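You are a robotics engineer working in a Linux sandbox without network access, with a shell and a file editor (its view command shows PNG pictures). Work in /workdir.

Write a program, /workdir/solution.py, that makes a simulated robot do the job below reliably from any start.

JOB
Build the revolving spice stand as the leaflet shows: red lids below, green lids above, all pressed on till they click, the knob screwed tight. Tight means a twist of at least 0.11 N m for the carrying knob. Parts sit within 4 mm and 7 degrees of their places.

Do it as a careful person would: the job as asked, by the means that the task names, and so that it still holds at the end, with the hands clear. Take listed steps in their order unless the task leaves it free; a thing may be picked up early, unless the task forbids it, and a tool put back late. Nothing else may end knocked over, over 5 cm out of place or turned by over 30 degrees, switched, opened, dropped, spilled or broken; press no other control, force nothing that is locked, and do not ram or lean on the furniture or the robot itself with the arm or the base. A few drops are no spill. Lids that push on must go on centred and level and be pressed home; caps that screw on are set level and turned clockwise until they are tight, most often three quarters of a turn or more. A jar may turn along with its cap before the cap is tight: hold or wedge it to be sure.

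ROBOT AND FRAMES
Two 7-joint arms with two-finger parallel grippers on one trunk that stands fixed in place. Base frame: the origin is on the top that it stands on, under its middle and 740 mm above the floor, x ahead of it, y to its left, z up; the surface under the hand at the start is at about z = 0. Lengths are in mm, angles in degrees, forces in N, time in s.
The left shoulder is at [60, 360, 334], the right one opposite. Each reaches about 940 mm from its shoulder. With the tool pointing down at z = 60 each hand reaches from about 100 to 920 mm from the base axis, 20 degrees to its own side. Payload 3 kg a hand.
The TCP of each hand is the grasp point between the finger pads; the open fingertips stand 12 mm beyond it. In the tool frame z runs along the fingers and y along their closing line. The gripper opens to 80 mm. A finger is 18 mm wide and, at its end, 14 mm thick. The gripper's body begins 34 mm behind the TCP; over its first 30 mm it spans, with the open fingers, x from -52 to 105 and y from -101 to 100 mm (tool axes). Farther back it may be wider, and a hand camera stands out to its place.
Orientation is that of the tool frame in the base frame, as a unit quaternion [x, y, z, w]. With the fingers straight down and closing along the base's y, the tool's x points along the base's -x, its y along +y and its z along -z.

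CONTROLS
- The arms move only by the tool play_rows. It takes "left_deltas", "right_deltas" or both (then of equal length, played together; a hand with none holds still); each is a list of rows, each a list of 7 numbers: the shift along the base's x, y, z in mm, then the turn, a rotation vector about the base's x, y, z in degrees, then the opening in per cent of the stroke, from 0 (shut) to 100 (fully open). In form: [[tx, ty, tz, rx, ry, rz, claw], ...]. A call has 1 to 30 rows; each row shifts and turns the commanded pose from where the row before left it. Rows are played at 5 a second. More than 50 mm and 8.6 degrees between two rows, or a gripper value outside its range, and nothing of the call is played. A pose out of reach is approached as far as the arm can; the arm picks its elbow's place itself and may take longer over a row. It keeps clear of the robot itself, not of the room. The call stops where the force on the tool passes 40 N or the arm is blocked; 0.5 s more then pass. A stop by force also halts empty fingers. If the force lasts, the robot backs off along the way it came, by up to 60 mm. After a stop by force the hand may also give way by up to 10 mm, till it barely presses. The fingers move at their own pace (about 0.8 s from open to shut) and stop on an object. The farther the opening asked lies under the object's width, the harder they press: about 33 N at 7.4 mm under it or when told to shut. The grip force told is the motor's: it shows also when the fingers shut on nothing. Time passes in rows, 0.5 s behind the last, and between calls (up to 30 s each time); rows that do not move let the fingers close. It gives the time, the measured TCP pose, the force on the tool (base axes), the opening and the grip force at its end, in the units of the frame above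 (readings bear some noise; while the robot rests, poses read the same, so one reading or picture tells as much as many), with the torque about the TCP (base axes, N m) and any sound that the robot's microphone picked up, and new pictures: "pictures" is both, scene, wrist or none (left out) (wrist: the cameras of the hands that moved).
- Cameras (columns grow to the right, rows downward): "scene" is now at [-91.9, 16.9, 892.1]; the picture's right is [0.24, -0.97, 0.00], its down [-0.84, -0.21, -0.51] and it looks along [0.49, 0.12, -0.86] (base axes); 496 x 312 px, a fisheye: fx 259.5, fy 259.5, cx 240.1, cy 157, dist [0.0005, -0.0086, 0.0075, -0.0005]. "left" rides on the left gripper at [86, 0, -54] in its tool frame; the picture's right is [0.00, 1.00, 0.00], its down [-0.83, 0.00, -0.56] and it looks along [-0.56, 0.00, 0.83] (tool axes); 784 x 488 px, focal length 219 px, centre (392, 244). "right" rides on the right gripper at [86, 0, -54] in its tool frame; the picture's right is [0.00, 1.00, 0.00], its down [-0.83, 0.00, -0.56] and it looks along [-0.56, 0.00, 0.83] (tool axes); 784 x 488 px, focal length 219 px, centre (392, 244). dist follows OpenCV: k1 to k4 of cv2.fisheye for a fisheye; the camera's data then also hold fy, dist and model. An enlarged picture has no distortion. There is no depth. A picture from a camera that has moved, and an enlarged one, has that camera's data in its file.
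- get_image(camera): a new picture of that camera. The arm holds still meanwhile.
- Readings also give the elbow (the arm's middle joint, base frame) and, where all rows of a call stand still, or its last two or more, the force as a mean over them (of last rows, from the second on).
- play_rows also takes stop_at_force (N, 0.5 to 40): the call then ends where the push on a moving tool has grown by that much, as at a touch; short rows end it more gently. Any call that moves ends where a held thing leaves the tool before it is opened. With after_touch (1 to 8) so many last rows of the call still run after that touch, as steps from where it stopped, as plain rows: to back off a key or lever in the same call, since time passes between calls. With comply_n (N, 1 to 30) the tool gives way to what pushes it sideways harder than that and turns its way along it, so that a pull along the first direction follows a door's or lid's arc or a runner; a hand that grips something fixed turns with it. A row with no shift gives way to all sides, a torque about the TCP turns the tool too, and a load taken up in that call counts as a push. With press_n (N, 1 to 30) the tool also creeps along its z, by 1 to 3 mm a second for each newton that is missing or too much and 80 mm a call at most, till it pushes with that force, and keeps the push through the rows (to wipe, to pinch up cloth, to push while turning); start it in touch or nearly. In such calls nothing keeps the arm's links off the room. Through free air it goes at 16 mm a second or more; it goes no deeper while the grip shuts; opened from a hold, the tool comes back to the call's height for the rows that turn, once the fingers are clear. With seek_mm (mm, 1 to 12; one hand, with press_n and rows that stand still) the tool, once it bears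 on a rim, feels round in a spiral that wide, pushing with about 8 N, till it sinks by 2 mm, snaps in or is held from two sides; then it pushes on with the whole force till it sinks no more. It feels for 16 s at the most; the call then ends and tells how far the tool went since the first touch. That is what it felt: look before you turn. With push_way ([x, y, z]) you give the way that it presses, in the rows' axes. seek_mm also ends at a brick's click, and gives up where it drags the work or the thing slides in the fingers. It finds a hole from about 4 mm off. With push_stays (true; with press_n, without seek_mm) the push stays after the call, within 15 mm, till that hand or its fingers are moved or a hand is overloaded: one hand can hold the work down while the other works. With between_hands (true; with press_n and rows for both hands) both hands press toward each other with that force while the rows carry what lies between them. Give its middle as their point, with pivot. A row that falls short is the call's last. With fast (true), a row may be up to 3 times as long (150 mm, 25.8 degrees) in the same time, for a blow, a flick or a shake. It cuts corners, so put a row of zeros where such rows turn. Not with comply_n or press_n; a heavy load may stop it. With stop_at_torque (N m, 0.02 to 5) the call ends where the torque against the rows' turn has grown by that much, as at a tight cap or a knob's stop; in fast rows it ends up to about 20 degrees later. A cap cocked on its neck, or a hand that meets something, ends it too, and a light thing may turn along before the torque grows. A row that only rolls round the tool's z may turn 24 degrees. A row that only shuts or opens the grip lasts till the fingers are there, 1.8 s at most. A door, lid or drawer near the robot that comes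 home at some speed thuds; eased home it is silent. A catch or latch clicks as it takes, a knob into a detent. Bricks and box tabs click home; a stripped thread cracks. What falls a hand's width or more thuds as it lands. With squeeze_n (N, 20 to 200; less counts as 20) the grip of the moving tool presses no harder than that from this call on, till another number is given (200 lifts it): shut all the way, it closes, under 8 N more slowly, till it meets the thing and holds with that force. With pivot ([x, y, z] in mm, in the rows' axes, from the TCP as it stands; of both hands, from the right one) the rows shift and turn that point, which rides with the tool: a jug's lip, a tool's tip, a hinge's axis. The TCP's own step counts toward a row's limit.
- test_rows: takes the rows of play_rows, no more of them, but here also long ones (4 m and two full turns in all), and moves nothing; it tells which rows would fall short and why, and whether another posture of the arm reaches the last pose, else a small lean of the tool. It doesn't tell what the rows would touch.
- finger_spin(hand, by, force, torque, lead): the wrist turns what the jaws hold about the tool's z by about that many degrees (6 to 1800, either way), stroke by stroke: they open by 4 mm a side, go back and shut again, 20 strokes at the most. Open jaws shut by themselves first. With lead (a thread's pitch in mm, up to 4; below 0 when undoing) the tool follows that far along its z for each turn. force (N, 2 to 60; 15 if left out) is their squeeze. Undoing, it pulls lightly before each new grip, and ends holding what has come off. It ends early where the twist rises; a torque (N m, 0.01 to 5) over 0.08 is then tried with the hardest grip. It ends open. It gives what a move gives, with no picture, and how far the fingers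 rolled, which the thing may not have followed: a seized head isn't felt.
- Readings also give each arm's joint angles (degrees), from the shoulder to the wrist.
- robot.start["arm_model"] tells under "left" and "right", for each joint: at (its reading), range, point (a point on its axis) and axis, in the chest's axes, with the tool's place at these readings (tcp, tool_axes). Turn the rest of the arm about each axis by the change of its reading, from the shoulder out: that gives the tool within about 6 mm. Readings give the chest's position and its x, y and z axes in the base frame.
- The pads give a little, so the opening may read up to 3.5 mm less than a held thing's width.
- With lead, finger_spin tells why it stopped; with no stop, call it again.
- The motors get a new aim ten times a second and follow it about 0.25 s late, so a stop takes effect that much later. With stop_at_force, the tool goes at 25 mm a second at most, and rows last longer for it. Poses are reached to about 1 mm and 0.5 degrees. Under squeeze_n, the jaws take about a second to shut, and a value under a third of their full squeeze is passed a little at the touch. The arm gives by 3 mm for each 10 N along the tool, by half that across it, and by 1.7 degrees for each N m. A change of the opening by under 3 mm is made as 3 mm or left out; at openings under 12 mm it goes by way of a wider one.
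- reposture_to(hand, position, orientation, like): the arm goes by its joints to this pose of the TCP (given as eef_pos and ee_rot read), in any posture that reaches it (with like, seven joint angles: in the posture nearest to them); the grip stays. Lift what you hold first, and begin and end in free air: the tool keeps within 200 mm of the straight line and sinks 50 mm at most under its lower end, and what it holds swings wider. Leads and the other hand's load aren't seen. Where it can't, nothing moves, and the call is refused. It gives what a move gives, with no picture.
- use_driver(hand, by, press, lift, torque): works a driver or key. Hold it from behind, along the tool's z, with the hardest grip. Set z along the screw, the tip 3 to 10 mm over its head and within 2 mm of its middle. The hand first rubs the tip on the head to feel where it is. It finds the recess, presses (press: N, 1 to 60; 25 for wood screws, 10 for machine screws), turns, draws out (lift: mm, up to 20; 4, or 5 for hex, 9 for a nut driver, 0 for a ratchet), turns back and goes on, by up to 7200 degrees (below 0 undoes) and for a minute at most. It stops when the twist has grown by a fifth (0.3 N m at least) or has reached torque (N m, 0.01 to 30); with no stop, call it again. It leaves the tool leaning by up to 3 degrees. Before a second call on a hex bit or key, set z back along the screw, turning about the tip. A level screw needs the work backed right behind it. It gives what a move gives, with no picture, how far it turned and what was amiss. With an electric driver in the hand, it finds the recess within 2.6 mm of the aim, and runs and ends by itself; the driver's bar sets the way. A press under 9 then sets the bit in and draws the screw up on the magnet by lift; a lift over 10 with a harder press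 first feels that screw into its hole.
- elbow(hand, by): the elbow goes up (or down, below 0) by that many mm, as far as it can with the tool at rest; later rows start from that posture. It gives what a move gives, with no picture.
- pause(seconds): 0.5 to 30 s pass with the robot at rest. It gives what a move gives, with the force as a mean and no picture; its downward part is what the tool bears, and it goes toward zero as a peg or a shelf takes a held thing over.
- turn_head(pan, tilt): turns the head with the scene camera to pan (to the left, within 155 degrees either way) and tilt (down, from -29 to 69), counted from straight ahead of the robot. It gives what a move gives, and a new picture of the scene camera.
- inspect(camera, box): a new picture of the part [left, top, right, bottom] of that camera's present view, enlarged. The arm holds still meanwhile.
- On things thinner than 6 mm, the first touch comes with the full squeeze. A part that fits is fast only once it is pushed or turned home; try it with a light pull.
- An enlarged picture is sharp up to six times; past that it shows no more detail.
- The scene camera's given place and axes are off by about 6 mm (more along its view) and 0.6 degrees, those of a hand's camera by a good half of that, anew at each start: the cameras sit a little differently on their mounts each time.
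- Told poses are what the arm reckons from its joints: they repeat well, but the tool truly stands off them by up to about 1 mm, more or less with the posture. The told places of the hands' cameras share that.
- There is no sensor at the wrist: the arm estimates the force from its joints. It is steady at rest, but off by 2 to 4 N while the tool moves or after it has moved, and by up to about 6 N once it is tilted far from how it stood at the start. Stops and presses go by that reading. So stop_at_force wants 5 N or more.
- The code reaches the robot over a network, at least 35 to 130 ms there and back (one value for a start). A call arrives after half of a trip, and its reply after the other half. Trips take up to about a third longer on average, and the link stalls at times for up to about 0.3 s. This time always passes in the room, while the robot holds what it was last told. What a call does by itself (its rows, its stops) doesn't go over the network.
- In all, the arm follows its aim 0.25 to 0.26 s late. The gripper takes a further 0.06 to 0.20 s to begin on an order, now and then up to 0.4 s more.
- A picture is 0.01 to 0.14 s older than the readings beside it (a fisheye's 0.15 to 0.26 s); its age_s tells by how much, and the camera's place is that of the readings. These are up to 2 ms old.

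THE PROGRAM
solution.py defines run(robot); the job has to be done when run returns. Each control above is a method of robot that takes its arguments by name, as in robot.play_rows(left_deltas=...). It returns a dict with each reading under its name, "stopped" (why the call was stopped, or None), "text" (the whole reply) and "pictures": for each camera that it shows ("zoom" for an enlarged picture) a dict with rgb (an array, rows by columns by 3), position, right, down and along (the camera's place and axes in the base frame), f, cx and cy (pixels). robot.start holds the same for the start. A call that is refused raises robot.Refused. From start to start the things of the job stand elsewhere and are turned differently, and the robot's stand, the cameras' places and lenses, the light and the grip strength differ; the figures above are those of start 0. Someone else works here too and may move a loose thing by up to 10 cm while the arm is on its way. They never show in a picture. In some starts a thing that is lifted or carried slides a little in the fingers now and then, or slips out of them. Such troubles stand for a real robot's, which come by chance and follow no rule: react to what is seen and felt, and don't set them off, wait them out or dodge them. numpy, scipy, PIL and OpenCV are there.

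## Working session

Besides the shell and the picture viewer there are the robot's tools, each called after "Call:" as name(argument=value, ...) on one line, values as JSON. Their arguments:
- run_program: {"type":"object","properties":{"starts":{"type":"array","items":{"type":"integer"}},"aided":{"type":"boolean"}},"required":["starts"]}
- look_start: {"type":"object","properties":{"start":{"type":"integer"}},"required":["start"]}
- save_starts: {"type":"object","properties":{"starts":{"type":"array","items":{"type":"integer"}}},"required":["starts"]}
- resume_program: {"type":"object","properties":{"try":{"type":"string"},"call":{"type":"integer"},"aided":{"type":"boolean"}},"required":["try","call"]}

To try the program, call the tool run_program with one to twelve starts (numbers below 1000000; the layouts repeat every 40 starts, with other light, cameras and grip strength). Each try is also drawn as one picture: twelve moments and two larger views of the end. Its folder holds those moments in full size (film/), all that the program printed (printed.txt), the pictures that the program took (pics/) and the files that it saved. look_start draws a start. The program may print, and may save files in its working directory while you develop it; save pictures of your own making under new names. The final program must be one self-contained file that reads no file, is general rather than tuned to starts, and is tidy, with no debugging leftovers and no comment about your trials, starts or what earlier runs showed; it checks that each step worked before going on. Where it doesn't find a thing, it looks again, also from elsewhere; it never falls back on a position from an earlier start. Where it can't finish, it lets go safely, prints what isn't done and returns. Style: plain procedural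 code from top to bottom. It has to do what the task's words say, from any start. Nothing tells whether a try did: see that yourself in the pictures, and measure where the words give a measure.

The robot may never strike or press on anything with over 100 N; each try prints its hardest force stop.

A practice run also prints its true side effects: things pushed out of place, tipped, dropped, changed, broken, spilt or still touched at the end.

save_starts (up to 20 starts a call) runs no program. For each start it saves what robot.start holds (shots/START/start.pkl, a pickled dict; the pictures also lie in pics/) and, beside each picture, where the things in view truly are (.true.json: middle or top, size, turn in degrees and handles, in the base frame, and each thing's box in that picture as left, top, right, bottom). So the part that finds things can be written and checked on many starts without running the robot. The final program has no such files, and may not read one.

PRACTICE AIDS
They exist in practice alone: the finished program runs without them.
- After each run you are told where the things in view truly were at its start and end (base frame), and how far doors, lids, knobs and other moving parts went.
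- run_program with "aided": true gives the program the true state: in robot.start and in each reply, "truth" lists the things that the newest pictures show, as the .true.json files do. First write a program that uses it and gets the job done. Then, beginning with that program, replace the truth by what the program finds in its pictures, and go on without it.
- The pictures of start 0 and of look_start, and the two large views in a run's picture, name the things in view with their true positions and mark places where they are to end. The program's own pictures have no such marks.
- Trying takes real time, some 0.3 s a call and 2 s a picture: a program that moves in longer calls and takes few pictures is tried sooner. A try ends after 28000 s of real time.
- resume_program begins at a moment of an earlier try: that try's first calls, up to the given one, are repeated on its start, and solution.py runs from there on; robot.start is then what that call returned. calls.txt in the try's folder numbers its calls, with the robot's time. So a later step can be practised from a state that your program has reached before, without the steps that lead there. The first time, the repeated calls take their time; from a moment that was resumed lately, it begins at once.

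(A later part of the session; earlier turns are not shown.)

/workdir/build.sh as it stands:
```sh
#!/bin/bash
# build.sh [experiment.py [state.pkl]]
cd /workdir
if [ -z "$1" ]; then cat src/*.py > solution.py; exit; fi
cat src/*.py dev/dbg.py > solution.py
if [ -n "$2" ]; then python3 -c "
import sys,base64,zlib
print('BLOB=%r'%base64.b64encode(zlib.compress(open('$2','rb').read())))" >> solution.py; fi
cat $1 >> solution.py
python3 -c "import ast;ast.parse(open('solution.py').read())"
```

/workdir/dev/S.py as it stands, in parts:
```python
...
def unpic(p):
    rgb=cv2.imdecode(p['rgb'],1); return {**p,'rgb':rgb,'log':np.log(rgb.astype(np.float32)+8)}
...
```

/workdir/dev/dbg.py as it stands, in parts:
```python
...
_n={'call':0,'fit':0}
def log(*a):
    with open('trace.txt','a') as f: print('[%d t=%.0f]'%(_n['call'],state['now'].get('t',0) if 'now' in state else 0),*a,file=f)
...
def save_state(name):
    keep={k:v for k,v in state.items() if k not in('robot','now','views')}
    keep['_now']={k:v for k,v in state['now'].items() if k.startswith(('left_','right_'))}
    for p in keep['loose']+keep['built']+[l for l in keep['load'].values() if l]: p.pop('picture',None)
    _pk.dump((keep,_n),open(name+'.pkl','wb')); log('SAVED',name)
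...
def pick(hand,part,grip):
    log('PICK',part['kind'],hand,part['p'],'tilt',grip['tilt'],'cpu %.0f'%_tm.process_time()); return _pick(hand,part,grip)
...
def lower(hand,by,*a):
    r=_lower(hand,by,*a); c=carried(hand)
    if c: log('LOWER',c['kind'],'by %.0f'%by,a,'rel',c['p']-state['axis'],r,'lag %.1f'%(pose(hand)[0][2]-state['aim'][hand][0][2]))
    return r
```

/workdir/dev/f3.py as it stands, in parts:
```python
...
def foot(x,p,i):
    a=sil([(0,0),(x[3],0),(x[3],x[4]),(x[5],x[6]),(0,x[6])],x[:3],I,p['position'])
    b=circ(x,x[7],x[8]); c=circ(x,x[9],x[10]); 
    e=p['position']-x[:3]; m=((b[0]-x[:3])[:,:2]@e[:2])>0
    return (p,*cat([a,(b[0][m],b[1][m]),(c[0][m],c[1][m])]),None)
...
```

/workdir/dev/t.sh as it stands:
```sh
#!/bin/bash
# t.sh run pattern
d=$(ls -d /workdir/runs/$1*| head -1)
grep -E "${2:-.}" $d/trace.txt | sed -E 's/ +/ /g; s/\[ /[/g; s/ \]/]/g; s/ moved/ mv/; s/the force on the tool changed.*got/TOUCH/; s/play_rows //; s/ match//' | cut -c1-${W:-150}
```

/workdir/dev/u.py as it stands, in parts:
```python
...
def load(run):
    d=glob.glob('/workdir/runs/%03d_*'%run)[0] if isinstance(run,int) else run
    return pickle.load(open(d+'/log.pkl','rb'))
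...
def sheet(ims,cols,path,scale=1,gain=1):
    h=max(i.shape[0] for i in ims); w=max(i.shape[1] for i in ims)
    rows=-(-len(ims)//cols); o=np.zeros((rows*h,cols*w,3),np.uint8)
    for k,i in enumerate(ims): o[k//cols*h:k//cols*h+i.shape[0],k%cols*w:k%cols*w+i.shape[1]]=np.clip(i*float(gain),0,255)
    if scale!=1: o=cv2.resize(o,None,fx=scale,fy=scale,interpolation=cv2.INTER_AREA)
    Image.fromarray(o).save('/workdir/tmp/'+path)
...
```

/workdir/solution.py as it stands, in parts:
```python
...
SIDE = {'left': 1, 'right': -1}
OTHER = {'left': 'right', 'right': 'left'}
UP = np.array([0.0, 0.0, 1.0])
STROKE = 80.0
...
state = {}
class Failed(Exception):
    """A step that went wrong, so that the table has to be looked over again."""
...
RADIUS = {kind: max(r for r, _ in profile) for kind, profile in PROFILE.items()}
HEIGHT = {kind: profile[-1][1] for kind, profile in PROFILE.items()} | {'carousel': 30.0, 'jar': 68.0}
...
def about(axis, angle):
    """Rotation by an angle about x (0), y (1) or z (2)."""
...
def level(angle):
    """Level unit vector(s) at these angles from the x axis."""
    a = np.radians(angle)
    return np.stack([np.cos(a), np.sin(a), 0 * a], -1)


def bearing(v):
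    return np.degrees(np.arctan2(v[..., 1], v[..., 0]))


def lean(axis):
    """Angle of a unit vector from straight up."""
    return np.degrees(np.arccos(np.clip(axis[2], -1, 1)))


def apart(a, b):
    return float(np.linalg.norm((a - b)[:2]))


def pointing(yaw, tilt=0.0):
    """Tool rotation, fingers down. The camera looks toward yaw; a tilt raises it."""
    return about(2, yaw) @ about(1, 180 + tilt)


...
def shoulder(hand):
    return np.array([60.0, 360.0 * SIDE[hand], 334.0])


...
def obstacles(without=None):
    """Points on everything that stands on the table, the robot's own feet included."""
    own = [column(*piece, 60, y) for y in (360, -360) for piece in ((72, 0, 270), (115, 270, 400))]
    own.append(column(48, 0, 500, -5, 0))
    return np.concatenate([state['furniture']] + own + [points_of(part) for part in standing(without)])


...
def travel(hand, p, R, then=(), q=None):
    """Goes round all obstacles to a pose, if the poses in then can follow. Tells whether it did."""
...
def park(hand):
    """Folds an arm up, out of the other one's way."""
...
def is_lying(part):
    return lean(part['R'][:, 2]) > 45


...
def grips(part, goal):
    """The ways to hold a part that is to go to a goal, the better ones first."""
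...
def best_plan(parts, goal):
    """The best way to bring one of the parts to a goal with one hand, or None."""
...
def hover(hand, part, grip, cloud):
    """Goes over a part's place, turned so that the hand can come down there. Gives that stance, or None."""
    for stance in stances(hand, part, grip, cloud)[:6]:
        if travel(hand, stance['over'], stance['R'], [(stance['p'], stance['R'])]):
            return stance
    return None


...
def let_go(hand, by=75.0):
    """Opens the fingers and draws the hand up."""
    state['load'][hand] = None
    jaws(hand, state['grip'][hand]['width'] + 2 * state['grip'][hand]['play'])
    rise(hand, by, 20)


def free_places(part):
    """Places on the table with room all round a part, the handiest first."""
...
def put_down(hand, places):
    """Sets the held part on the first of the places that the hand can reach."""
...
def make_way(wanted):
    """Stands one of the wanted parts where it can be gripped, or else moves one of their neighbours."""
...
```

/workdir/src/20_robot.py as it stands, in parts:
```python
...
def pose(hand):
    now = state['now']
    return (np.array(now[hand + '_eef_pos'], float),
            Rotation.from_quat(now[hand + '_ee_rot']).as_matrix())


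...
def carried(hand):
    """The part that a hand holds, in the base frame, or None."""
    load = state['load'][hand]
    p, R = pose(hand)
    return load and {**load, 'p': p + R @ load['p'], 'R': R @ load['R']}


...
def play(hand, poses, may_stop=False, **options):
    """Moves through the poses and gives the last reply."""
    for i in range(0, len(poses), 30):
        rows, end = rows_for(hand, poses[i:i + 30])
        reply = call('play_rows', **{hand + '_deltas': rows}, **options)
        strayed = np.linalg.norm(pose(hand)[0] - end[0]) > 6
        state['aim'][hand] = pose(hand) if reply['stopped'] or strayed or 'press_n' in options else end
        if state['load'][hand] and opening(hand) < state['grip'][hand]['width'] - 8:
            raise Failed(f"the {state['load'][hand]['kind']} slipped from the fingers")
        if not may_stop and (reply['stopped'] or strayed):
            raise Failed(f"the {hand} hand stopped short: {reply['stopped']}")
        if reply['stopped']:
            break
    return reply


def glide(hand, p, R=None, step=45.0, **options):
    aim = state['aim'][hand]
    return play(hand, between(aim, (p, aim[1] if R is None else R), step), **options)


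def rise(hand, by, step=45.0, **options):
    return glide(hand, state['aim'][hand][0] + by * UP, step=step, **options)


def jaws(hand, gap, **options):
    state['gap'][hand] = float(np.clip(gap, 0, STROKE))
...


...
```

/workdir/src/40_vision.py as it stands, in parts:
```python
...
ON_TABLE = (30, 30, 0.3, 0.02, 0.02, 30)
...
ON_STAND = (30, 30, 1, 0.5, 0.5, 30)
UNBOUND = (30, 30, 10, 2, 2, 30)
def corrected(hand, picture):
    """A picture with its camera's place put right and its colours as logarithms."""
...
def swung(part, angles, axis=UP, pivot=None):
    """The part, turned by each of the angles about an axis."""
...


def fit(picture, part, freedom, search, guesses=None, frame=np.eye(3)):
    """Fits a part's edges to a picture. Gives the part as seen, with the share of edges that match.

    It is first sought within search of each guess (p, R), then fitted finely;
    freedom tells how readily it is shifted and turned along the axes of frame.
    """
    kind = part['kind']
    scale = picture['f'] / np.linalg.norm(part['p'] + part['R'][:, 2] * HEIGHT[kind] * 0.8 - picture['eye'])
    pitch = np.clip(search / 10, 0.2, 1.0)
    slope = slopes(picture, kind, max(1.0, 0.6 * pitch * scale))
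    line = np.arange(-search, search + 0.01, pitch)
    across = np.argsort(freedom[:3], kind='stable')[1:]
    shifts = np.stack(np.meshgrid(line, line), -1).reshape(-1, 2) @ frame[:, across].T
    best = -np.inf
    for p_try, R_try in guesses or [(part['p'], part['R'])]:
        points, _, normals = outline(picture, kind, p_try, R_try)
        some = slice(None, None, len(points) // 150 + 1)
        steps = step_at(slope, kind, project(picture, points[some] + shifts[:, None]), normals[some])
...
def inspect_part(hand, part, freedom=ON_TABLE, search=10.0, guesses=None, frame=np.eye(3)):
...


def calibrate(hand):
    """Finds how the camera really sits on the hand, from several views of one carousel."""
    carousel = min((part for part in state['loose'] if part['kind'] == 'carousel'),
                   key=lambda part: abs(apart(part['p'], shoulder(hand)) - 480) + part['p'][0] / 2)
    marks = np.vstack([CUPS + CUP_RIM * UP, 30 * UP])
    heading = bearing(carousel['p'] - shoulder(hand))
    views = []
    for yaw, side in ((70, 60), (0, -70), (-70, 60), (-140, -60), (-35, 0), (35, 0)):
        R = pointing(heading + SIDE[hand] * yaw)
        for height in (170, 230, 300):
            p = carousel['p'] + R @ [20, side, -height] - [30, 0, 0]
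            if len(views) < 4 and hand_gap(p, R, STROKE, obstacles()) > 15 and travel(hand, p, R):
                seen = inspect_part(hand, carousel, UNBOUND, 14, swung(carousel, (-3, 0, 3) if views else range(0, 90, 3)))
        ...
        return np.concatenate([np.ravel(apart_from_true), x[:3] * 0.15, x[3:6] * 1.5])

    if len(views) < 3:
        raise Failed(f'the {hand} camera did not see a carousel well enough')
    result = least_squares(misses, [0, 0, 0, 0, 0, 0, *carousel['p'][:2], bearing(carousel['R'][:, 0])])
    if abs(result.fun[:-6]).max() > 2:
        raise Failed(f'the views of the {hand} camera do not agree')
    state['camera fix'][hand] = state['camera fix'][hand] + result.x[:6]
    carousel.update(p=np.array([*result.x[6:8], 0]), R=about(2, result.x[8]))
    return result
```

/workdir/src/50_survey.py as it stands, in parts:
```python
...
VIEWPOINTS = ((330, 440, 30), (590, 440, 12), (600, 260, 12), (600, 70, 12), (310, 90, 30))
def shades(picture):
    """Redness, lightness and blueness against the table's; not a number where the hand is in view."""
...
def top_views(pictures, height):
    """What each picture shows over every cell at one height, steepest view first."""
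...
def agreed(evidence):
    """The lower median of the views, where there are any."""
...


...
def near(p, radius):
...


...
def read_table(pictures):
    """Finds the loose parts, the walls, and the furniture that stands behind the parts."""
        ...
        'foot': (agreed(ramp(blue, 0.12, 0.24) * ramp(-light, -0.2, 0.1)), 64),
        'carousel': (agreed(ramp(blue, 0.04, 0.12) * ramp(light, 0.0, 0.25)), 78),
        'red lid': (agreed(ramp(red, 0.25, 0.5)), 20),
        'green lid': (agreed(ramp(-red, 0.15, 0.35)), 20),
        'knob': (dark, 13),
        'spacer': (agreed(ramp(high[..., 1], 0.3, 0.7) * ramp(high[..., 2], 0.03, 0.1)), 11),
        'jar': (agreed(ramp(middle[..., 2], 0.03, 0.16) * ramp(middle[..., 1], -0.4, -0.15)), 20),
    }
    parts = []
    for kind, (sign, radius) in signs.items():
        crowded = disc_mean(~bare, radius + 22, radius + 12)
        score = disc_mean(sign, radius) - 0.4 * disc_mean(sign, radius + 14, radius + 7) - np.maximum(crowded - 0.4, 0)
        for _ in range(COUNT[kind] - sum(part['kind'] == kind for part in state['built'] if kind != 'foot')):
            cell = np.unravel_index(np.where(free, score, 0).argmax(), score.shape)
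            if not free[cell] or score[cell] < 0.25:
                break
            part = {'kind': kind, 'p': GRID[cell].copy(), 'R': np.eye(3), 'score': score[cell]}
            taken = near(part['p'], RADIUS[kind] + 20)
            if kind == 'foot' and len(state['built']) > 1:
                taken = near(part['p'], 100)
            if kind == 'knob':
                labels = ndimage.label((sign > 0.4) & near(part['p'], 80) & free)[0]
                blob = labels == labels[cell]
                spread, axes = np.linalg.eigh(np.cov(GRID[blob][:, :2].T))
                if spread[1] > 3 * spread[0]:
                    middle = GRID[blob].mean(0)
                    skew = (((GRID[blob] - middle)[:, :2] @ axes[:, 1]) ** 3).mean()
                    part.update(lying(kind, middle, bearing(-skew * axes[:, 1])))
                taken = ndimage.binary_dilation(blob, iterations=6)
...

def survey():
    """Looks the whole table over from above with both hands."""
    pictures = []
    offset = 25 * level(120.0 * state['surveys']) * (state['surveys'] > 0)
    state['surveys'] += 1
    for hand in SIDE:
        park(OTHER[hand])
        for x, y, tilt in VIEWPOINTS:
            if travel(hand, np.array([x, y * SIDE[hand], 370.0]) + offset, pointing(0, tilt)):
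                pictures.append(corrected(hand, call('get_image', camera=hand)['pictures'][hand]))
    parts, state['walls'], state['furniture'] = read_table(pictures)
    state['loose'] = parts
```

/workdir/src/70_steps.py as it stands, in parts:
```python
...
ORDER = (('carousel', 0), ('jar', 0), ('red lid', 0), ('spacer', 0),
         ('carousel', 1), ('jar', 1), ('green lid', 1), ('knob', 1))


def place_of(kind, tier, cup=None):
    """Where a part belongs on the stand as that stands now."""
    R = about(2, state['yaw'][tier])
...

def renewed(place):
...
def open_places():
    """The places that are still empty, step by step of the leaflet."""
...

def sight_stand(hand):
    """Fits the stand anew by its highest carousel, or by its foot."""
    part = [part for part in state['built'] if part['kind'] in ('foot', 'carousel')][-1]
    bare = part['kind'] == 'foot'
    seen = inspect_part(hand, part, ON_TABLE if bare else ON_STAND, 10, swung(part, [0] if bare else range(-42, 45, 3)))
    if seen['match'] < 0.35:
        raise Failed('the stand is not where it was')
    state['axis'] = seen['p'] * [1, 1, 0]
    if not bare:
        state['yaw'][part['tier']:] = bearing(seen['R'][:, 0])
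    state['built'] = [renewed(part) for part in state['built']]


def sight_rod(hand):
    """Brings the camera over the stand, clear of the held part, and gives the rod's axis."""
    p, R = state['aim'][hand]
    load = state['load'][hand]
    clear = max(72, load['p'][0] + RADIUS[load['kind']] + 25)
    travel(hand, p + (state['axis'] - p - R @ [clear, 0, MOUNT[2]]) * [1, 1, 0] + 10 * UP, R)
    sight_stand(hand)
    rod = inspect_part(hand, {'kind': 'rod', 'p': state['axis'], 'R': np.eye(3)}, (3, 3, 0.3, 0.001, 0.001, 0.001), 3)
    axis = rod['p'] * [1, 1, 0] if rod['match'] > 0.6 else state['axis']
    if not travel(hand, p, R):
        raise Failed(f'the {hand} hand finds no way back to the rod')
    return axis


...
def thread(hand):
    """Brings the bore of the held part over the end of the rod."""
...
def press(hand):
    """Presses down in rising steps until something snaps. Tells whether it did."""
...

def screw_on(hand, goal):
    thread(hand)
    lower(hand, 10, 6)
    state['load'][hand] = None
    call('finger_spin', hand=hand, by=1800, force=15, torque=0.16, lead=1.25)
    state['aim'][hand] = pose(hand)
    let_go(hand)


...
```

```bash
cd /workdir && python3 - <<'E'
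p='/workdir/src/50_survey.py'; s=open(p).read()
s=s.replace("""    parts = []
    for kind, (sign, radius) in signs.items():""","""    if len(state['built']) > 1:
        signs['foot'] = (~bare & near(state['axis'], 190), 80)
    parts = []
    for kind, (sign, radius) in signs.items():""")
s=s.replace("""            taken = near(part['p'], RADIUS[kind] + 20)
            if kind == 'foot' and len(state['built']) > 1:
                taken = near(part['p'], 100)
""","""            taken = near(part['p'], max(RADIUS[kind], radius) + 20)
""")
a=s.index('def survey()')
s=s[:a]+'''def survey():
    """Pictures of the whole table from above, by both hands, from other places each time."""
    shots = []
    offset = 25 * level(120.0 * state['surveys']) * (state['surveys'] > 0)
    state['surveys'] += 1
    for hand in SIDE:
        park(OTHER[hand])
        state['gap'][hand] = STROKE
        for x, y, tilt in VIEWPOINTS:
            if travel(hand, np.array([x, y * SIDE[hand], 370.0]) + offset, pointing(0, tilt)):
                shots.append((hand, call('get_image', camera=hand)['pictures'][hand]))
    return shots


def take_stock(shots):
    """Notes what a survey shows."""
    parts, state['walls'], state['furniture'] = read_table([corrected(*shot) for shot in shots])
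    state['loose'] = [part for part in parts if part['kind'] != 'foot']
    if len(state['loose']) == len(parts):
        raise Failed('the stand is not to be seen')
    if len(state['built']) < 2 or apart(parts[0]['p'], state['axis']) > 15:
        state['axis'] = parts[0]['p']
    state['built'] = [renewed(part) for part in state['built']] or [place_of('foot', 0)]
'''
open(p,'w').write(s)

p='/workdir/src/20_robot.py'; s=open(p).read()
s=s.replace("""            raise Failed(f"the {state['load'][hand]['kind']} slipped from the fingers")""","""            state['load'][hand] = None
            raise Failed(f'the {hand} hand lost its load')""")
open(p,'w').write(s)

p='/workdir/src/40_vision.py'; s=open(p).read()
s=s.replace("    pitch = np.clip(search / 10, 0.2, 1.0)\n","    pitch = np.clip(search / 10, 0.2, max(1.0, search / 30))\n")
s=s.replace("""    carousel.update(p=np.array([*result.x[6:8], 0]), R=about(2, result.x[8]))
    return result
""","""    state['calibrated'].append(hand)
""")
s=s.replace('''    carousel = min((part for part in state['loose'] if part['kind'] == 'carousel'),
                   key=lambda part: abs(apart(part['p'], shoulder(hand)) - 480) + part['p'][0] / 2)
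''','''    carousels = [part for part in state['loose'] if part['kind'] == 'carousel']
    if not carousels:
        raise Failed('no carousel is to be seen')
    carousel = min(carousels, key=lambda part: abs(apart(part['p'], shoulder(hand)) - 480) + part['p'][0] / 2)
    park(OTHER[hand])
''')
open(p,'w').write(s)

p='/workdir/src/70_steps.py'; s=open(p).read()
a=s.index('def sight_stand('); b=s.index('def sight_rod(')
s=s[:a]+'''def sight_stand(hand):
    """Fits the stand anew by its highest carousel, or by its foot."""
    part = [part for part in state['built'] if part['kind'] in ('foot', 'carousel')][-1]
    bare = part['kind'] == 'foot'
    for search in (10, 30):
        guesses = swung(part, [0] if bare else range(-42, 45, 3))
        seen = inspect_part(hand, part, ON_TABLE if bare else ON_STAND, search, guesses)
        if seen['match'] > 0.5:
            break
    if seen['match'] < 0.35:
        raise Failed('the stand is not where it was')
    state['axis'] = seen['p'] * [1, 1, 0]
    if not bare:
        state['yaw'][part['tier']:] = bearing(seen['R'][:, 0])
    state['built'] = [renewed(part) for part in state['built']]


'''+s[b:]
a=s.index('def screw_on(')
s=s[:a]+'''def tighten(hand):
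    """Spins the knob between the fingers until it twice stops them with its twist."""
    state['load'][hand] = None
    stops = 0
    for by in (1800, 360, 360, 360, 180, 180):
        reply = call('finger_spin', hand=hand, by=90 if stops else by, force=15, torque=TWIST, lead=PITCH)
        state['aim'][hand] = pose(hand)
        stops = stops + 1 if 'twist' in (reply['stopped'] or '') else 0
        if stops > 1 and reply['fingers rolled'] < 20:
            return let_go(hand, 60)
    raise Failed('the knob does not get tight')


def screw_on(hand, goal):
    thread(hand)
    tighten(hand)


def find_at(hand, goal, search=4):
    """Fits the part that belongs in a place."""
    guesses = swung(goal, range(-42, 45, 3)) if goal['kind'] == 'carousel' else None
    if goal['kind'] == 'knob':
        guesses = [(goal['p'] + height * UP, goal['R']) for height in range(0, 10, 3)]
    return inspect_part(hand, goal, UNBOUND, search, guesses)


def sits(seen, goal):
    miss = seen['p'] - goal['p']
    return seen['match'] > 0.4 and np.linalg.norm(miss) < 3.8 and abs(miss[2]) < 2 and lean(seen['R'][:, 2]) < 5


def confirm(hand, goal):
    """Counts a part as built if the camera sees it in its place."""
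    if not sits(find_at(hand, renewed(goal)), renewed(goal)):
        sight_stand(hand)
        if not sits(find_at(hand, renewed(goal)), renewed(goal)):
            raise Failed(f"the {goal['kind']} is not seen in its place")
    state['built'].append(renewed(goal))
    state['pending'] = None


def mount(hand, goal):
    """Brings the held part to its place and fixes it there."""
    kind = goal['kind']
    if not hover(hand, goal, state['grip'][hand], obstacles()):
        return put_down(hand, free_places(carried(hand)))
    state['pending'] = goal
    {'carousel': slide_on, 'spacer': slide_on, 'jar': seat_jar, 'knob': screw_on}.get(kind, press_lid)(hand, goal)
    confirm(hand, goal)


def add_part(places):
    """Fills one of the places, or makes way for that."""
    kind = places[0]['kind']
    parts = [part for part in state['loose'] if part['kind'] == kind]
    if not parts:
        raise Failed(f'no {kind} is to be seen')
    for goal in places:
        plan = best_plan([part for part in parts if not is_lying(part)], goal)
        if plan:
            pick(plan['hand'], plan['part'], plan['grip'])
            return mount(plan['hand'], goal)
    make_way(parts)


def review(goal):
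    """Looks whether a part has been left at the place where a trouble arose, and finishes it."""
    kind, grip = goal['kind'], grips(goal, goal)[0]
    for hand in sorted(SIDE, key=lambda hand: apart(shoulder(hand), goal['p']), reverse=state['surveys'] % 2 == 1):
        park(OTHER[hand])
        state['grip'][hand], state['gap'][hand] = grip, grip['width'] + 2 * grip['play']
        stance = hover(hand, goal, grip, obstacles())
        if stance:
            break
    else:
        raise Failed(f'the place of the {kind} is out of reach')
    sight_stand(hand)
    goal = renewed(goal)
    seen = find_at(hand, goal, 10)
    if seen['match'] < 0.45:
        state['pending'] = None
    elif kind == 'knob' or kind.endswith('lid'):
        glide(hand, seen['p'] + (grip['p'][2] + 40) * UP)
        lower(hand, 40, 9)
        if kind == 'knob':
            tighten(hand)
        else:
            jaws(hand, 0)
            press(hand)
            let_go(hand, 60)
        confirm(hand, goal)
    elif sits(seen, goal):
        confirm(hand, goal)
    else:
        pick(hand, {'kind': kind, 'p': seen['p'], 'R': np.eye(3)}, grip)
        mount(hand, goal)
'''
s=s.replace("""         ('carousel', 1), ('jar', 1), ('green lid', 1), ('knob', 1))
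""","""         ('carousel', 1), ('jar', 1), ('green lid', 1), ('knob', 1))
TWIST, PITCH = 0.17, 1.25
""")
open(p,'w').write(s)
E
cat > src/80_begin.py <<'E'


# --------------------------------------------------------------- the whole

def begin(robot):
    state.update({
        'robot': robot, 'now': dict(robot.start), 'loose': [], 'built': [], 'pending': None, 'no way': [],
        'axis': np.zeros(3), 'yaw': np.zeros(2), 'furniture': np.zeros((0, 3)), 'walls': (900, -700, 800),
        'surveys': 0, 'calibrated': [], 'camera fix': {hand: np.zeros(6) for hand in SIDE},
        'focal': {hand: robot.start['pictures'][hand]['f'] for hand in SIDE},
        'gap': dict.fromkeys(SIDE, STROKE), 'grip': dict.fromkeys(SIDE), 'load': dict.fromkeys(SIDE)})
    state['aim'] = {hand: pose(hand) for hand in SIDE}


def free_hands():
    """Sets down what the hands hold and draws them up."""
    for hand in SIDE:
        if state['load'][hand]:
            rise(hand, max(0, 100 - pose(hand)[0][2]), 20, may_stop=True)
            put_down(hand, free_places(carried(hand)))
        elif state['grip'][hand] and pose(hand)[0][2] < 300:
            let_go(hand)
        state['grip'][hand] = None


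def build():
    """Looks the table over and goes on with the stand until it is whole."""
    free_hands()
    shots = survey()
    take_stock(shots)
    for hand in reversed(SIDE):
        if hand not in state['calibrated']:
            calibrate(hand)
            take_stock(shots)
    if state['pending']:
        review(renewed(state['pending']))
    for _ in range(60):
        if not open_places():
            return
        try:
            add_part(open_places()[0])
        except Blocked as trouble:
            print(f'Planning anew: {trouble}.')


def run(robot):
    begin(robot)
    for _ in range(10):
        try:
            build()
            break
        except (Failed, robot.Refused) as trouble:
            print(f'Looking again: {trouble}.')
    try:
        free_hands()
        for hand in sorted(SIDE, key=lambda hand: pose(hand)[0][2]):
            park(hand)
    except (Failed, robot.Refused) as trouble:
        print(f'The hands are not clear: {trouble}.')
    missing = [place['kind'] for places in open_places() for place in places]
    print('Not done: ' + ', '.join(missing) + '.' if missing else 'The stand is built and its knob is tight.')
E
cat >> dev/dbg.py <<'E'
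_said=set()
_call2=call
def call(control,**k):
    r=_call2(control,**k)
    for t in r.get('truth') or []:
        if not state['built'] or not any(w in t['name'] for w in('jar','spacer','foot','knob')): continue
        c=np.array(t['centre']); mine=state['loose']+state['built']+[x for x in map(carried,SIDE) if x]+([renewed(state['pending'])] if state['pending'] else [])
        d=min(np.linalg.norm(m['p']+m['R'][:,2]*(81 if m['kind']=='foot' else HEIGHT[m['kind']]/2)-c) for m in mine)
        key=(t['name'],*np.round(c/10))
        if (d>12 or (t.get('tilt',0)>10 and 'knob' not in t['name'] and c[2]<40)) and key not in _said:
            _said.add(key); log('TRUTH unmatched',t['name'],c,'tilt',t.get('tilt'),'d %.0f'%d,'hands',pose('left')[0].round(),pose('right')[0].round())
    return r
_confirm=confirm
def confirm(hand,goal):
    _confirm(hand,goal); log('BUILT',goal['kind'],goal['tier'],goal['cup']); save_state('s%d'%_n['call'])
E
echo "" > dev/none.py; ./build.sh dev/none.py; python3 -m pyflakes solution.py 2>/dev/null | head
```

```text
(no output)
```

Call:
run_program(starts=[1,5], aided=true)

```text
start 1: the program ran to its end; ended at 925 s after 675 calls; force stops 0; side effects: none; picture: runs/028_start1/film.png
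truly, at the start (base frame, mm): spice stand foot middle [383.0, -38.0, 81.0], turned -88.0 degrees; jar carousel middle [466.0, 173.0, 15.0], turned -163.0 degrees; spice jar middle [455.0, 478.0, 34.0], turned -141.0 degrees; spice jar middle [487.0, 375.0, 34.0], turned 30.0 degrees; spice jar middle [219.0, 269.0, 34.0], turned -89.0 degrees; spice jar middle [190.0, 342.0, 34.0], turned -80.0 degrees; jar carousel middle [490.0, -215.0, 15.0], turned -90.0 degrees; spice jar middle [380.0, -352.0, 34.0], turned 7.0 degrees; spice jar middle [356.0, -163.0, 34.0], turned 64.0 degrees; spice jar middle [595.0, -357.0, 34.0], turned 48.0 degrees; spacer tube middle [502.0, -22.0, 35.0], turned -154.0 degrees; jar lid middle [323.0, -254.0, 9.0], turned -174.0 degrees; jar lid middle [607.0, -59.0, 9.0], turned -162.0 degrees; jar lid middle [354.0, 371.0, 9.0], turned 11.0 degrees; jar lid middle [286.0, 134.0, 9.0], turned -146.0 degrees; jar lid middle [305.0, -437.0, 9.0], turned -73.0 degrees
truly, at the end (base frame, mm): spice stand foot middle [383.0, -38.0, 81.0], turned -88.0 degrees; jar carousel middle [383.0, -38.0, 35.0], turned -146.0 degrees; spice jar middle [455.0, 478.0, 34.0], turned -141.0 degrees; spice jar middle [331.0, -27.0, 58.0], turned -87.0 degrees; spice jar middle [373.0, -91.0, 58.0], turned -119.0 degrees; spice jar middle [190.0, 342.0, 34.0], turned -80.0 degrees; jar carousel middle [490.0, -215.0, 15.0], turned -90.0 degrees; spice jar middle [179.0, -393.0, 34.0], turned 56.0 degrees; spice jar middle [380.0, -352.0, 34.0], turned 7.0 degrees; spice jar middle [393.0, 16.0, 58.0], turned 80.0 degrees; spice jar middle [435.0, -48.0, 58.0], turned 23.0 degrees; spacer tube middle [502.0, -22.0, 35.0], turned -154.0 degrees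; jar lid middle [331.0, -27.0, 91.0], turned 128.0 degrees; jar lid middle [435.0, -48.0, 91.0], turned -126.0 degrees; jar lid middle [373.0, -91.0, 91.0], turned -16.0 degrees; jar lid middle [393.0, 16.0, 91.0], turned -146.0 degrees
Planning anew: the left hand finds no way to the spacer.
Looking again: the spacer is not where it was.
Looking again: no spacer is in reach.
Looking again: the spacer is not where it was.
Looking again: the spacer is not where it was.
Planning anew: the left hand finds no way to the spacer.
Planning anew: the left hand finds no way to the spacer.
Looking again: no spacer is in reach.
Looking again: the spacer is not where it was.
Looking again: no spacer is in reach.
Looking again: no spacer is in reach.
Looking again: the spacer is not where it was.
Looking again: the spacer is not where it was.
Not done: spacer, carousel, jar, jar, jar, jar, green lid, green lid, green lid, green lid, knob.

start 5: the program ran to its end; ended at 1032 s after 798 calls; force stops 0; side effects: none; picture: runs/028_start5/film.png
truly, at the start (base frame, mm): spice stand foot middle [334.0, -131.0, 81.0], turned -77.0 degrees; jar carousel middle [423.0, 55.0, 15.0], turned -93.0 degrees; spice jar middle [288.0, -7.0, 34.0], turned -112.0 degrees; spice jar middle [264.0, 167.0, 34.0], turned 118.0 degrees; spice jar middle [429.0, 291.0, 34.0], turned -64.0 degrees; spice jar middle [226.0, 394.0, 34.0], turned 118.0 degrees; jar carousel middle [613.0, -219.0, 15.0], turned -96.0 degrees; spice jar middle [652.0, -382.0, 34.0], turned -122.0 degrees; spice jar middle [262.0, -298.0, 34.0], turned 56.0 degrees; spice jar middle [361.0, -387.0, 34.0], turned 96.0 degrees; spacer tube middle [205.0, -166.0, 35.0], turned 65.0 degrees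; jar lid middle [473.0, -175.0, 9.0], turned -157.0 degrees; jar lid middle [460.0, -495.0, 9.0], turned 124.0 degrees; jar lid middle [165.0, 243.0, 9.0], turned 172.0 degrees; jar lid middle [348.0, -462.0, 9.0], turned 134.0 degrees; jar lid middle [93.0, -208.0, 9.0], turned 68.0 degrees
truly, at the end (base frame, mm): spice stand foot middle [334.0, -132.0, 81.0], turned -77.0 degrees; jar carousel middle [333.0, -131.0, 35.0], turned -103.0 degrees; spice jar middle [305.0, -86.0, 58.0], turned 142.0 degrees; spice jar middle [380.0, -101.0, 157.0], turned 60.0 degrees; spice jar middle [305.0, -85.0, 157.0], turned -62.0 degrees; spice jar middle [226.0, 394.0, 34.0], turned 118.0 degrees; jar carousel middle [334.0, -131.0, 135.0], turned -102.0 degrees; spice jar middle [379.0, -103.0, 58.0], turned -104.0 degrees; spice jar middle [361.0, -176.0, 58.0], turned -15.0 degrees; spice jar middle [289.0, -159.0, 58.0], turned -128.0 degrees; spice jar middle [213.0, -381.0, 34.0], turned 26.0 degrees; jar lid middle [305.0, -86.0, 91.0], turned 159.0 degrees; jar lid middle [361.0, -176.0, 91.0], turned 130.0 degrees; jar lid middle [93.0, -208.0, 9.0], turned 68.0 degrees; jar lid middle [350.0, 262.0, 9.0], turned 83.0 degrees; jar lid middle [504.0, -572.0, 9.0], turned -173.0 degrees
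Planning anew: the left hand finds no way to the jar.
Looking again: the jar is not where it was.
Looking again: the jar is not where it was.
Looking again: the jar is not where it was.
Looking again: the jar is not where it was.
Looking again: the jar is not where it was.
Looking again: the jar is not where it was.
Looking again: the jar is not where it was.
Looking again: the jar is not where it was.
Looking again: the jar is not where it was.
Looking again: the jar is not where it was.
Not done: jar, jar, green lid, green lid, green lid, green lid, knob.
```

```bash
cd /workdir; W=330 dev/t.sh 028_start1 'survey|TRUTH' | head -5; W=150 dev/t.sh 028_start1 'TRUTH|fit .* spacer' | head;  W=400 dev/t.sh 028_start5 'survey' | head -3;  W=150 dev/t.sh 028_start5 'TRUTH|FAILED' | head
```

```text
[40 t=42] survey 10 walls [828. -726. 760.] foot 384 -39 0.99; carousel 468 168 0.83; carousel 672 342 0.59; red lid 324 -255 1.00; red lid 609 -60 1.00; red lid 288 132 1.00; red lid 354 369 1.00; green lid 297 240 1.00; green lid 537 492 1.00; green lid 306 -441 0.99; green lid 264 -360 0.98; knob 455 -427L 0.67; spacer 27 651
[41 t=42] TRUTH unmatched spice jar [190. 342. 34.] tilt 0 d 13 hands [472. 360. 783.] [309. -90. 370.]
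[41 t=42] TRUTH unmatched jar carousel [490. -215. 15.] tilt 0 d 141 hands [472. 360. 783.] [309. -90. 370.]
[41 t=42] TRUTH unmatched spice jar [380. -352. 34.] tilt 0 d 112 hands [472. 360. 783.] [309. -90. 370.]
[41 t=42] TRUTH unmatched spacer tube [502. -22. 35.] tilt 0 d 116 hands [472. 360. 783.] [309. -90. 370.]
[41 t=42] TRUTH unmatched spice jar [190. 342. 34.] tilt 0 d 13 hands [472. 360. 783.] [309. -90. 370.]
[41 t=42] TRUTH unmatched jar carousel [490. -215. 15.] tilt 0 d 141 hands [472. 360. 783.] [309. -90. 370.]
[41 t=42] TRUTH unmatched spice jar [380. -352. 34.] tilt 0 d 112 hands [472. 360. 783.] [309. -90. 370.]
[41 t=42] TRUTH unmatched spacer tube [502. -22. 35.] tilt 0 d 116 hands [472. 360. 783.] [309. -90. 370.]
[57 t=61] TRUTH unmatched spice jar [219. 269. 34.] tilt 0 d 14 hands [472. 360. 783.] [444. 230. 170.]
[287 t=418] fit 57 spacer 0.08 p [37.02 654.5 0.] mv [7.02 3.5 0.] turn [0. -0. -0.]
[328 t=460] TRUTH unmatched spice jar [179. -393. 34.] tilt 0 d 21 hands [472. 360. 784.] [298. -68. 370.]
[373 t=528] fit 58 spacer 0.01 p [58.07 656. 0.] mv [-10.93 8. 0.] turn [0. -0. -0.]
[420 t=589] fit 59 spacer 0.06 p [76.64 661.54 0.] mv [-1.36 1.54 0.] turn [0. 0. -0.]
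[454 t=626] TRUTH unmatched spice jar [455. 478. 34.] tilt 0 d 87 hands [472. 360. 783.] [299. -68. 370.]
[40 t=37] survey 10 walls [771. -801. 631.] foot 330 -132 0.99; carousel 417 51 0.92; carousel 609 -222 0.73; red lid 468 -177 1.00; red lid 159 237 1.00; red lid 345 -465 0.99; red lid 459 -498 0.99; green lid 87 -210 1.00; green lid 492 201 1.00; green lid 348 255 1.00; green lid 501 -576 0.97; knob 318 -304L 0.89; spacer 201 -165 0.59; jar 648 -381 0.89; jar 360 -387 0.89; jar 261 -288 0.89; ja
[55 t=55] survey 10 walls [774. -801. 631.] foot 333 -132 1.00; carousel 420 51 0.92; carousel 612 -219 0.74; red lid 471 -174 1.00; red lid 159 237 1.00; red lid 348 -465 1.00; red lid 459 -495 1.00; green lid 492 201 1.00; green lid 90 -210 1.00; green lid 348 255 1.00; green lid 504 -573 0.97; knob 320 -302L 0.92; spacer 204 -165 0.66; jar 360 -387 0.90; jar 648 -378 0.90; jar 261 -285 0.89; ja
[71 t=78] survey 10 walls [774. -801. 619.] foot 333 -132 1.00; carousel 423 54 0.91; carousel 612 -219 0.70; red lid 162 243 1.00; red lid 471 -174 1.00; red lid 348 -465 1.00; red lid 459 -495 1.00; green lid 492 207 1.00; green lid 351 261 1.00; green lid 90 -207 1.00; green lid 504 -573 0.97; knob 321 -302L 0.93; spacer 204 -165 0.68; jar 657 -390 0.90; jar 360 -387 0.90; jar 216 -363 0.88; ja
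[41 t=37] TRUTH unmatched spice jar [429. 291. 34.] tilt 0 d 92 hands [472. 360. 784.] [310. -91. 370.]
[41 t=37] TRUTH unmatched spice jar [226. 394. 34.] tilt 0 d 22 hands [472. 360. 784.] [310. -91. 370.]
[41 t=37] TRUTH unmatched spice jar [213. -381. 34.] tilt 0 d 15 hands [472. 360. 784.] [310. -91. 370.]
[56 t=55] TRUTH unmatched spice jar [262. -298. 34.] tilt 0 d 13 hands [472. 360. 784.] [397. 113. 170.]
[145 t=185] FAILED the left hand finds no way to the jar
[351 t=473] FAILED the jar is not where it was
[401 t=536] FAILED the jar is not where it was
[469 t=623] FAILED the jar is not where it was
[514 t=678] FAILED the jar is not where it was
[564 t=745] FAILED the jar is not where it was
```

```bash
cd /workdir && cat dev/u.py | head -20; cat > tmp/q.py <<'E'
import sys,time; sys.path.insert(0,'/workdir/dev')
from S import *
ims=[]
for run in ('028_start1','028_start5'):
    pics,built=pickle.load(open('/workdir/runs/%s/survey_1.pkl'%run,'rb'))
    for i in (0,2,4,6): ims.append(unpic(pics[i])['rgb'][::-1,::-1])
sheet(ims,3,'a.png',0.64)
d=pickle.load(open('/workdir/runs/008_start0/log.pkl','rb')); print(type(d),len(d)); 
x=d[0] if isinstance(d,list) else d
print({k:type(v) for k,v in x.items()} if isinstance(x,dict) else [type(v) for v in x])
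E
python3 tmp/q.py; head -30 dev/v2.py
```

```text
import pickle, numpy as np, cv2, sys, glob
from PIL import Image
def load(run):
    d=glob.glob('/workdir/runs/%03d_*'%run)[0] if isinstance(run,int) else run
    return pickle.load(open(d+'/log.pkl','rb'))
def proj(pic,P):
    d=np.asarray(P,float)-pic['position']; z=d@pic['along']
    return np.stack([pic['cx']+pic['f']*(d@pic['right'])/z,pic['cy']+pic['f']*(d@pic['down'])/z],-1)
def ray(pic,u,v):
    u=np.asarray(u,float)[...,None];v=np.asarray(v,float)[...,None]
    return pic['along']+pic['right']*(u-pic['cx'])/pic['f']+pic['down']*(v-pic['cy'])/pic['f']
def hit(pic,u,v,z):
    d=ray(pic,u,v); return pic['position']+d*((z-pic['position'][2])/d[...,2:3])
def sheet(ims,cols,path,scale=1,gain=1):
    h=max(i.shape[0] for i in ims); w=max(i.shape[1] for i in ims)
    rows=-(-len(ims)//cols); o=np.zeros((rows*h,cols*w,3),np.uint8)
    for k,i in enumerate(ims): o[k//cols*h:k//cols*h+i.shape[0],k%cols*w:k%cols*w+i.shape[1]]=np.clip(i*float(gain),0,255)
    if scale!=1: o=cv2.resize(o,None,fx=scale,fy=scale,interpolation=cv2.INTER_AREA)
    Image.fromarray(o).save('/workdir/tmp/'+path)
def rectify(pic,o,ax,ay,w,h,s):
<class 'list'> 9
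{'tag': <class 'str'>, 'h': <class 'str'>, 'pic': <class 'dict'>, 'p': <class 'numpy.ndarray'>, 'R': <class 'numpy.ndarray'>}
import sys,time,warnings; sys.path.insert(0,'/workdir/dev')
from u import *
warnings.simplefilter('ignore')
X,Y=np.meshgrid(np.arange(840,-40,-3.),np.arange(780,-780,-3.),indexing='ij')
def feats(pic):
    g=np.log(cv2.GaussianBlur(pic['rgb'].astype(np.float32),(0,0),.7)+6)
    v,u=np.mgrid[:488,:784]; P=hit(pic,u+.5,v+.5,0); m=(P[...,0]>150)&(P[...,0]<580)&(abs(P[...,1])<520)&(v<285)
    g=g-np.median(g[m],0)
    f=np.stack([g[...,0]-g[...,1],g.mean(2),g[...,2]-g[...,0]],-1)
    w=abs(u-392); f[(v>395)|((v>285)&(w>55+(v-285)*.3)&(w<135+(v-285)*1.1))]=np.nan
    return f
def ortho(pics,F,h):
    out=[]
    P=np.stack([X,Y,0*X+h],-1)
    for pic,f in zip(pics,F):
        uv=(proj(pic,P)-.5).astype(np.float32); o=cv2.remap(f,uv[...,0],uv[...,1],cv2.INTER_LINEAR,borderValue=(np.nan,)*3)
        d=P-pic['position']; o[np.hypot(d[...,0],d[...,1])>1.3*-d[...,2]]=np.nan; out.append(o)
    o=np.array(out); return np.nanmedian(o,0),(~np.isnan(o[...,0])).sum(0)
ims=[]
for s in (11,16,10):
    L=load('/workdir/runs/008_start%d'%s); pics=[e['pic'] for e in L[:8]]; F=[feats(p) for p in pics]
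    for h in (5,35,70):
        t=time.time(); o,n=ortho(pics,F,h); ims.append(np.clip(np.nan_to_num(128+o*[500,100,350]),0,255))
print(time.time()-t)
ims.append(np.repeat(n[...,None]*40,3,2))
sheet(ims,3,'a.png')
```

View /workdir/tmp/a.png

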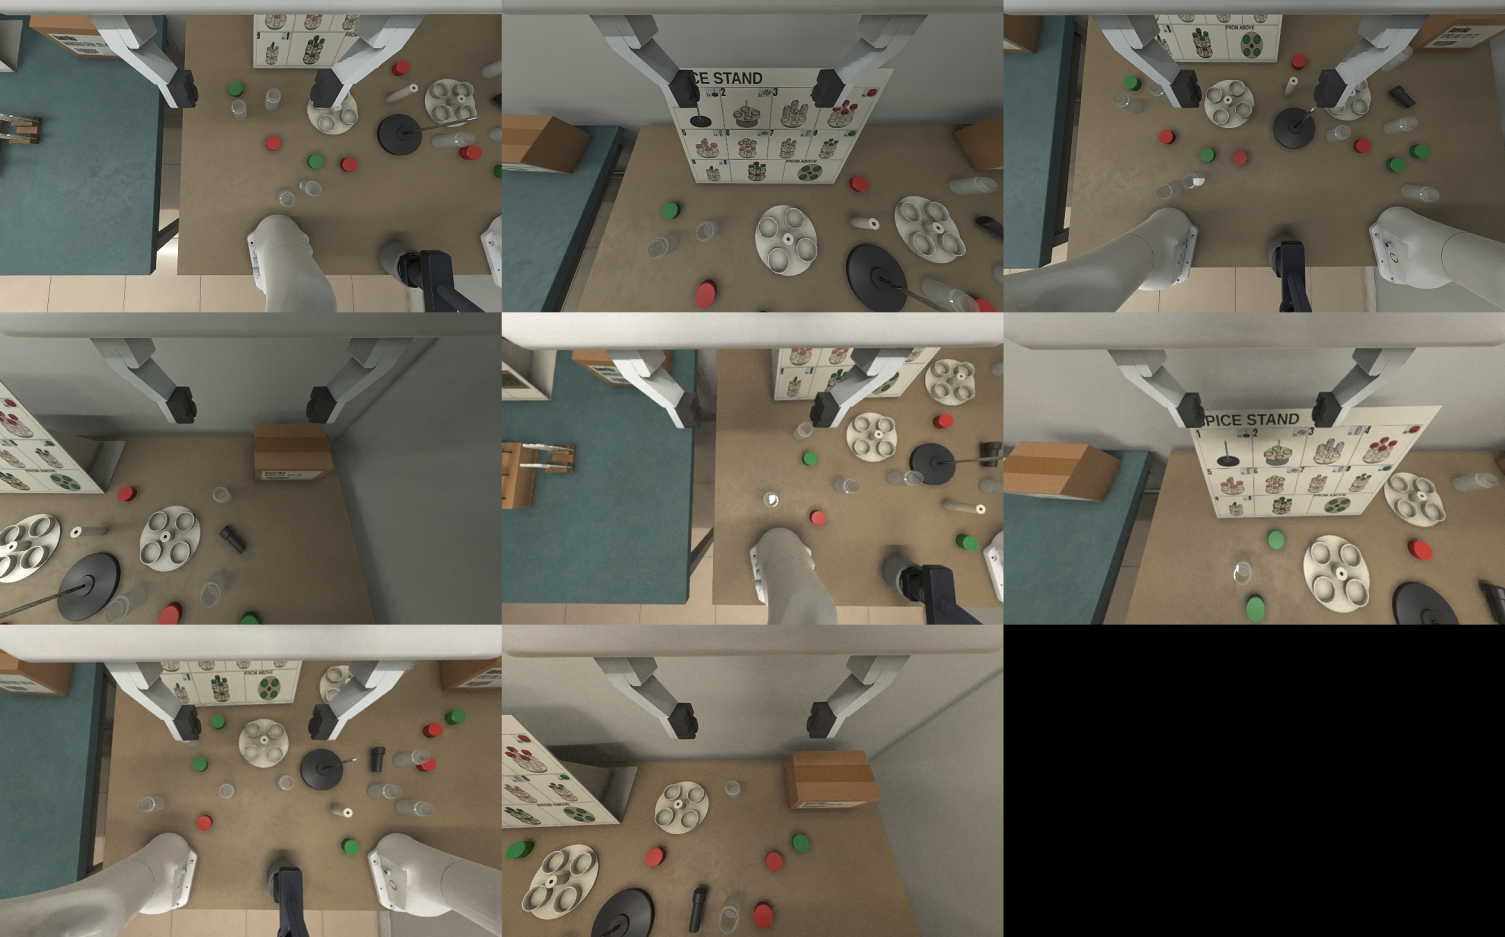

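```bash
cd /workdir && cat > dev/sv.py <<'E'
import sys,time,json; sys.path.insert(0,'/workdir/dev')
from S import *
def surveys():
    out=[]
    for s in (0,6,10,11,13,16,18):
        L=pickle.load(open('/workdir/runs/008_start%d/log.pkl'%s,'rb'))
        state['camera fix']={'x':np.zeros(6)}
        yield s,[corrected('x',e['pic']) for e in L[:8]]
    for f in ['009_start2','028_start1','028_start5']:
        yield int(f.split('start')[1]),[unpic(p) for p in pickle.load(open('/workdir/runs/%s/survey_1.pkl'%f,'rb'))[0]]
def truth(s):
    T={}
    for f in glob.glob('/workdir/shots/%d/pics/*.true.json'%s):
        for t in json.load(open(f))['things']: T[tuple(t['centre'])]=t['name']
    return [(n,np.array(c)) for c,n in T.items()]
def topimg(a): return np.clip(a[::-1,::-1],0,255).astype(np.uint8)
E
cat > tmp/q.py <<'E'
import sys; sys.path.insert(0,'/workdir/dev')
from sv import *
ims=[]
for s,pics in surveys():
    if s not in (1,5,11): continue
    for p in pics: p['shades']=shades(p)
    V=[top_views(pics,z) for z in (5,35,62)]
    b=agreed(np.min([v[...,2] for v in V],0))
    ims.append(topimg(np.dstack([60+b*900]*3)))
    ims.append(topimg(128+np.dstack([agreed(V[0][...,0])*500,agreed(V[0][...,1])*100,agreed(V[0][...,2])*350])))
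    hi=top_views(pics,70)
    ims.append(topimg(np.dstack([60+agreed(hi[...,1])*180]*3)))
sheet(ims,3,'a.png',0.95)
E
python3 tmp/q.py
```

```text
(no output)
```

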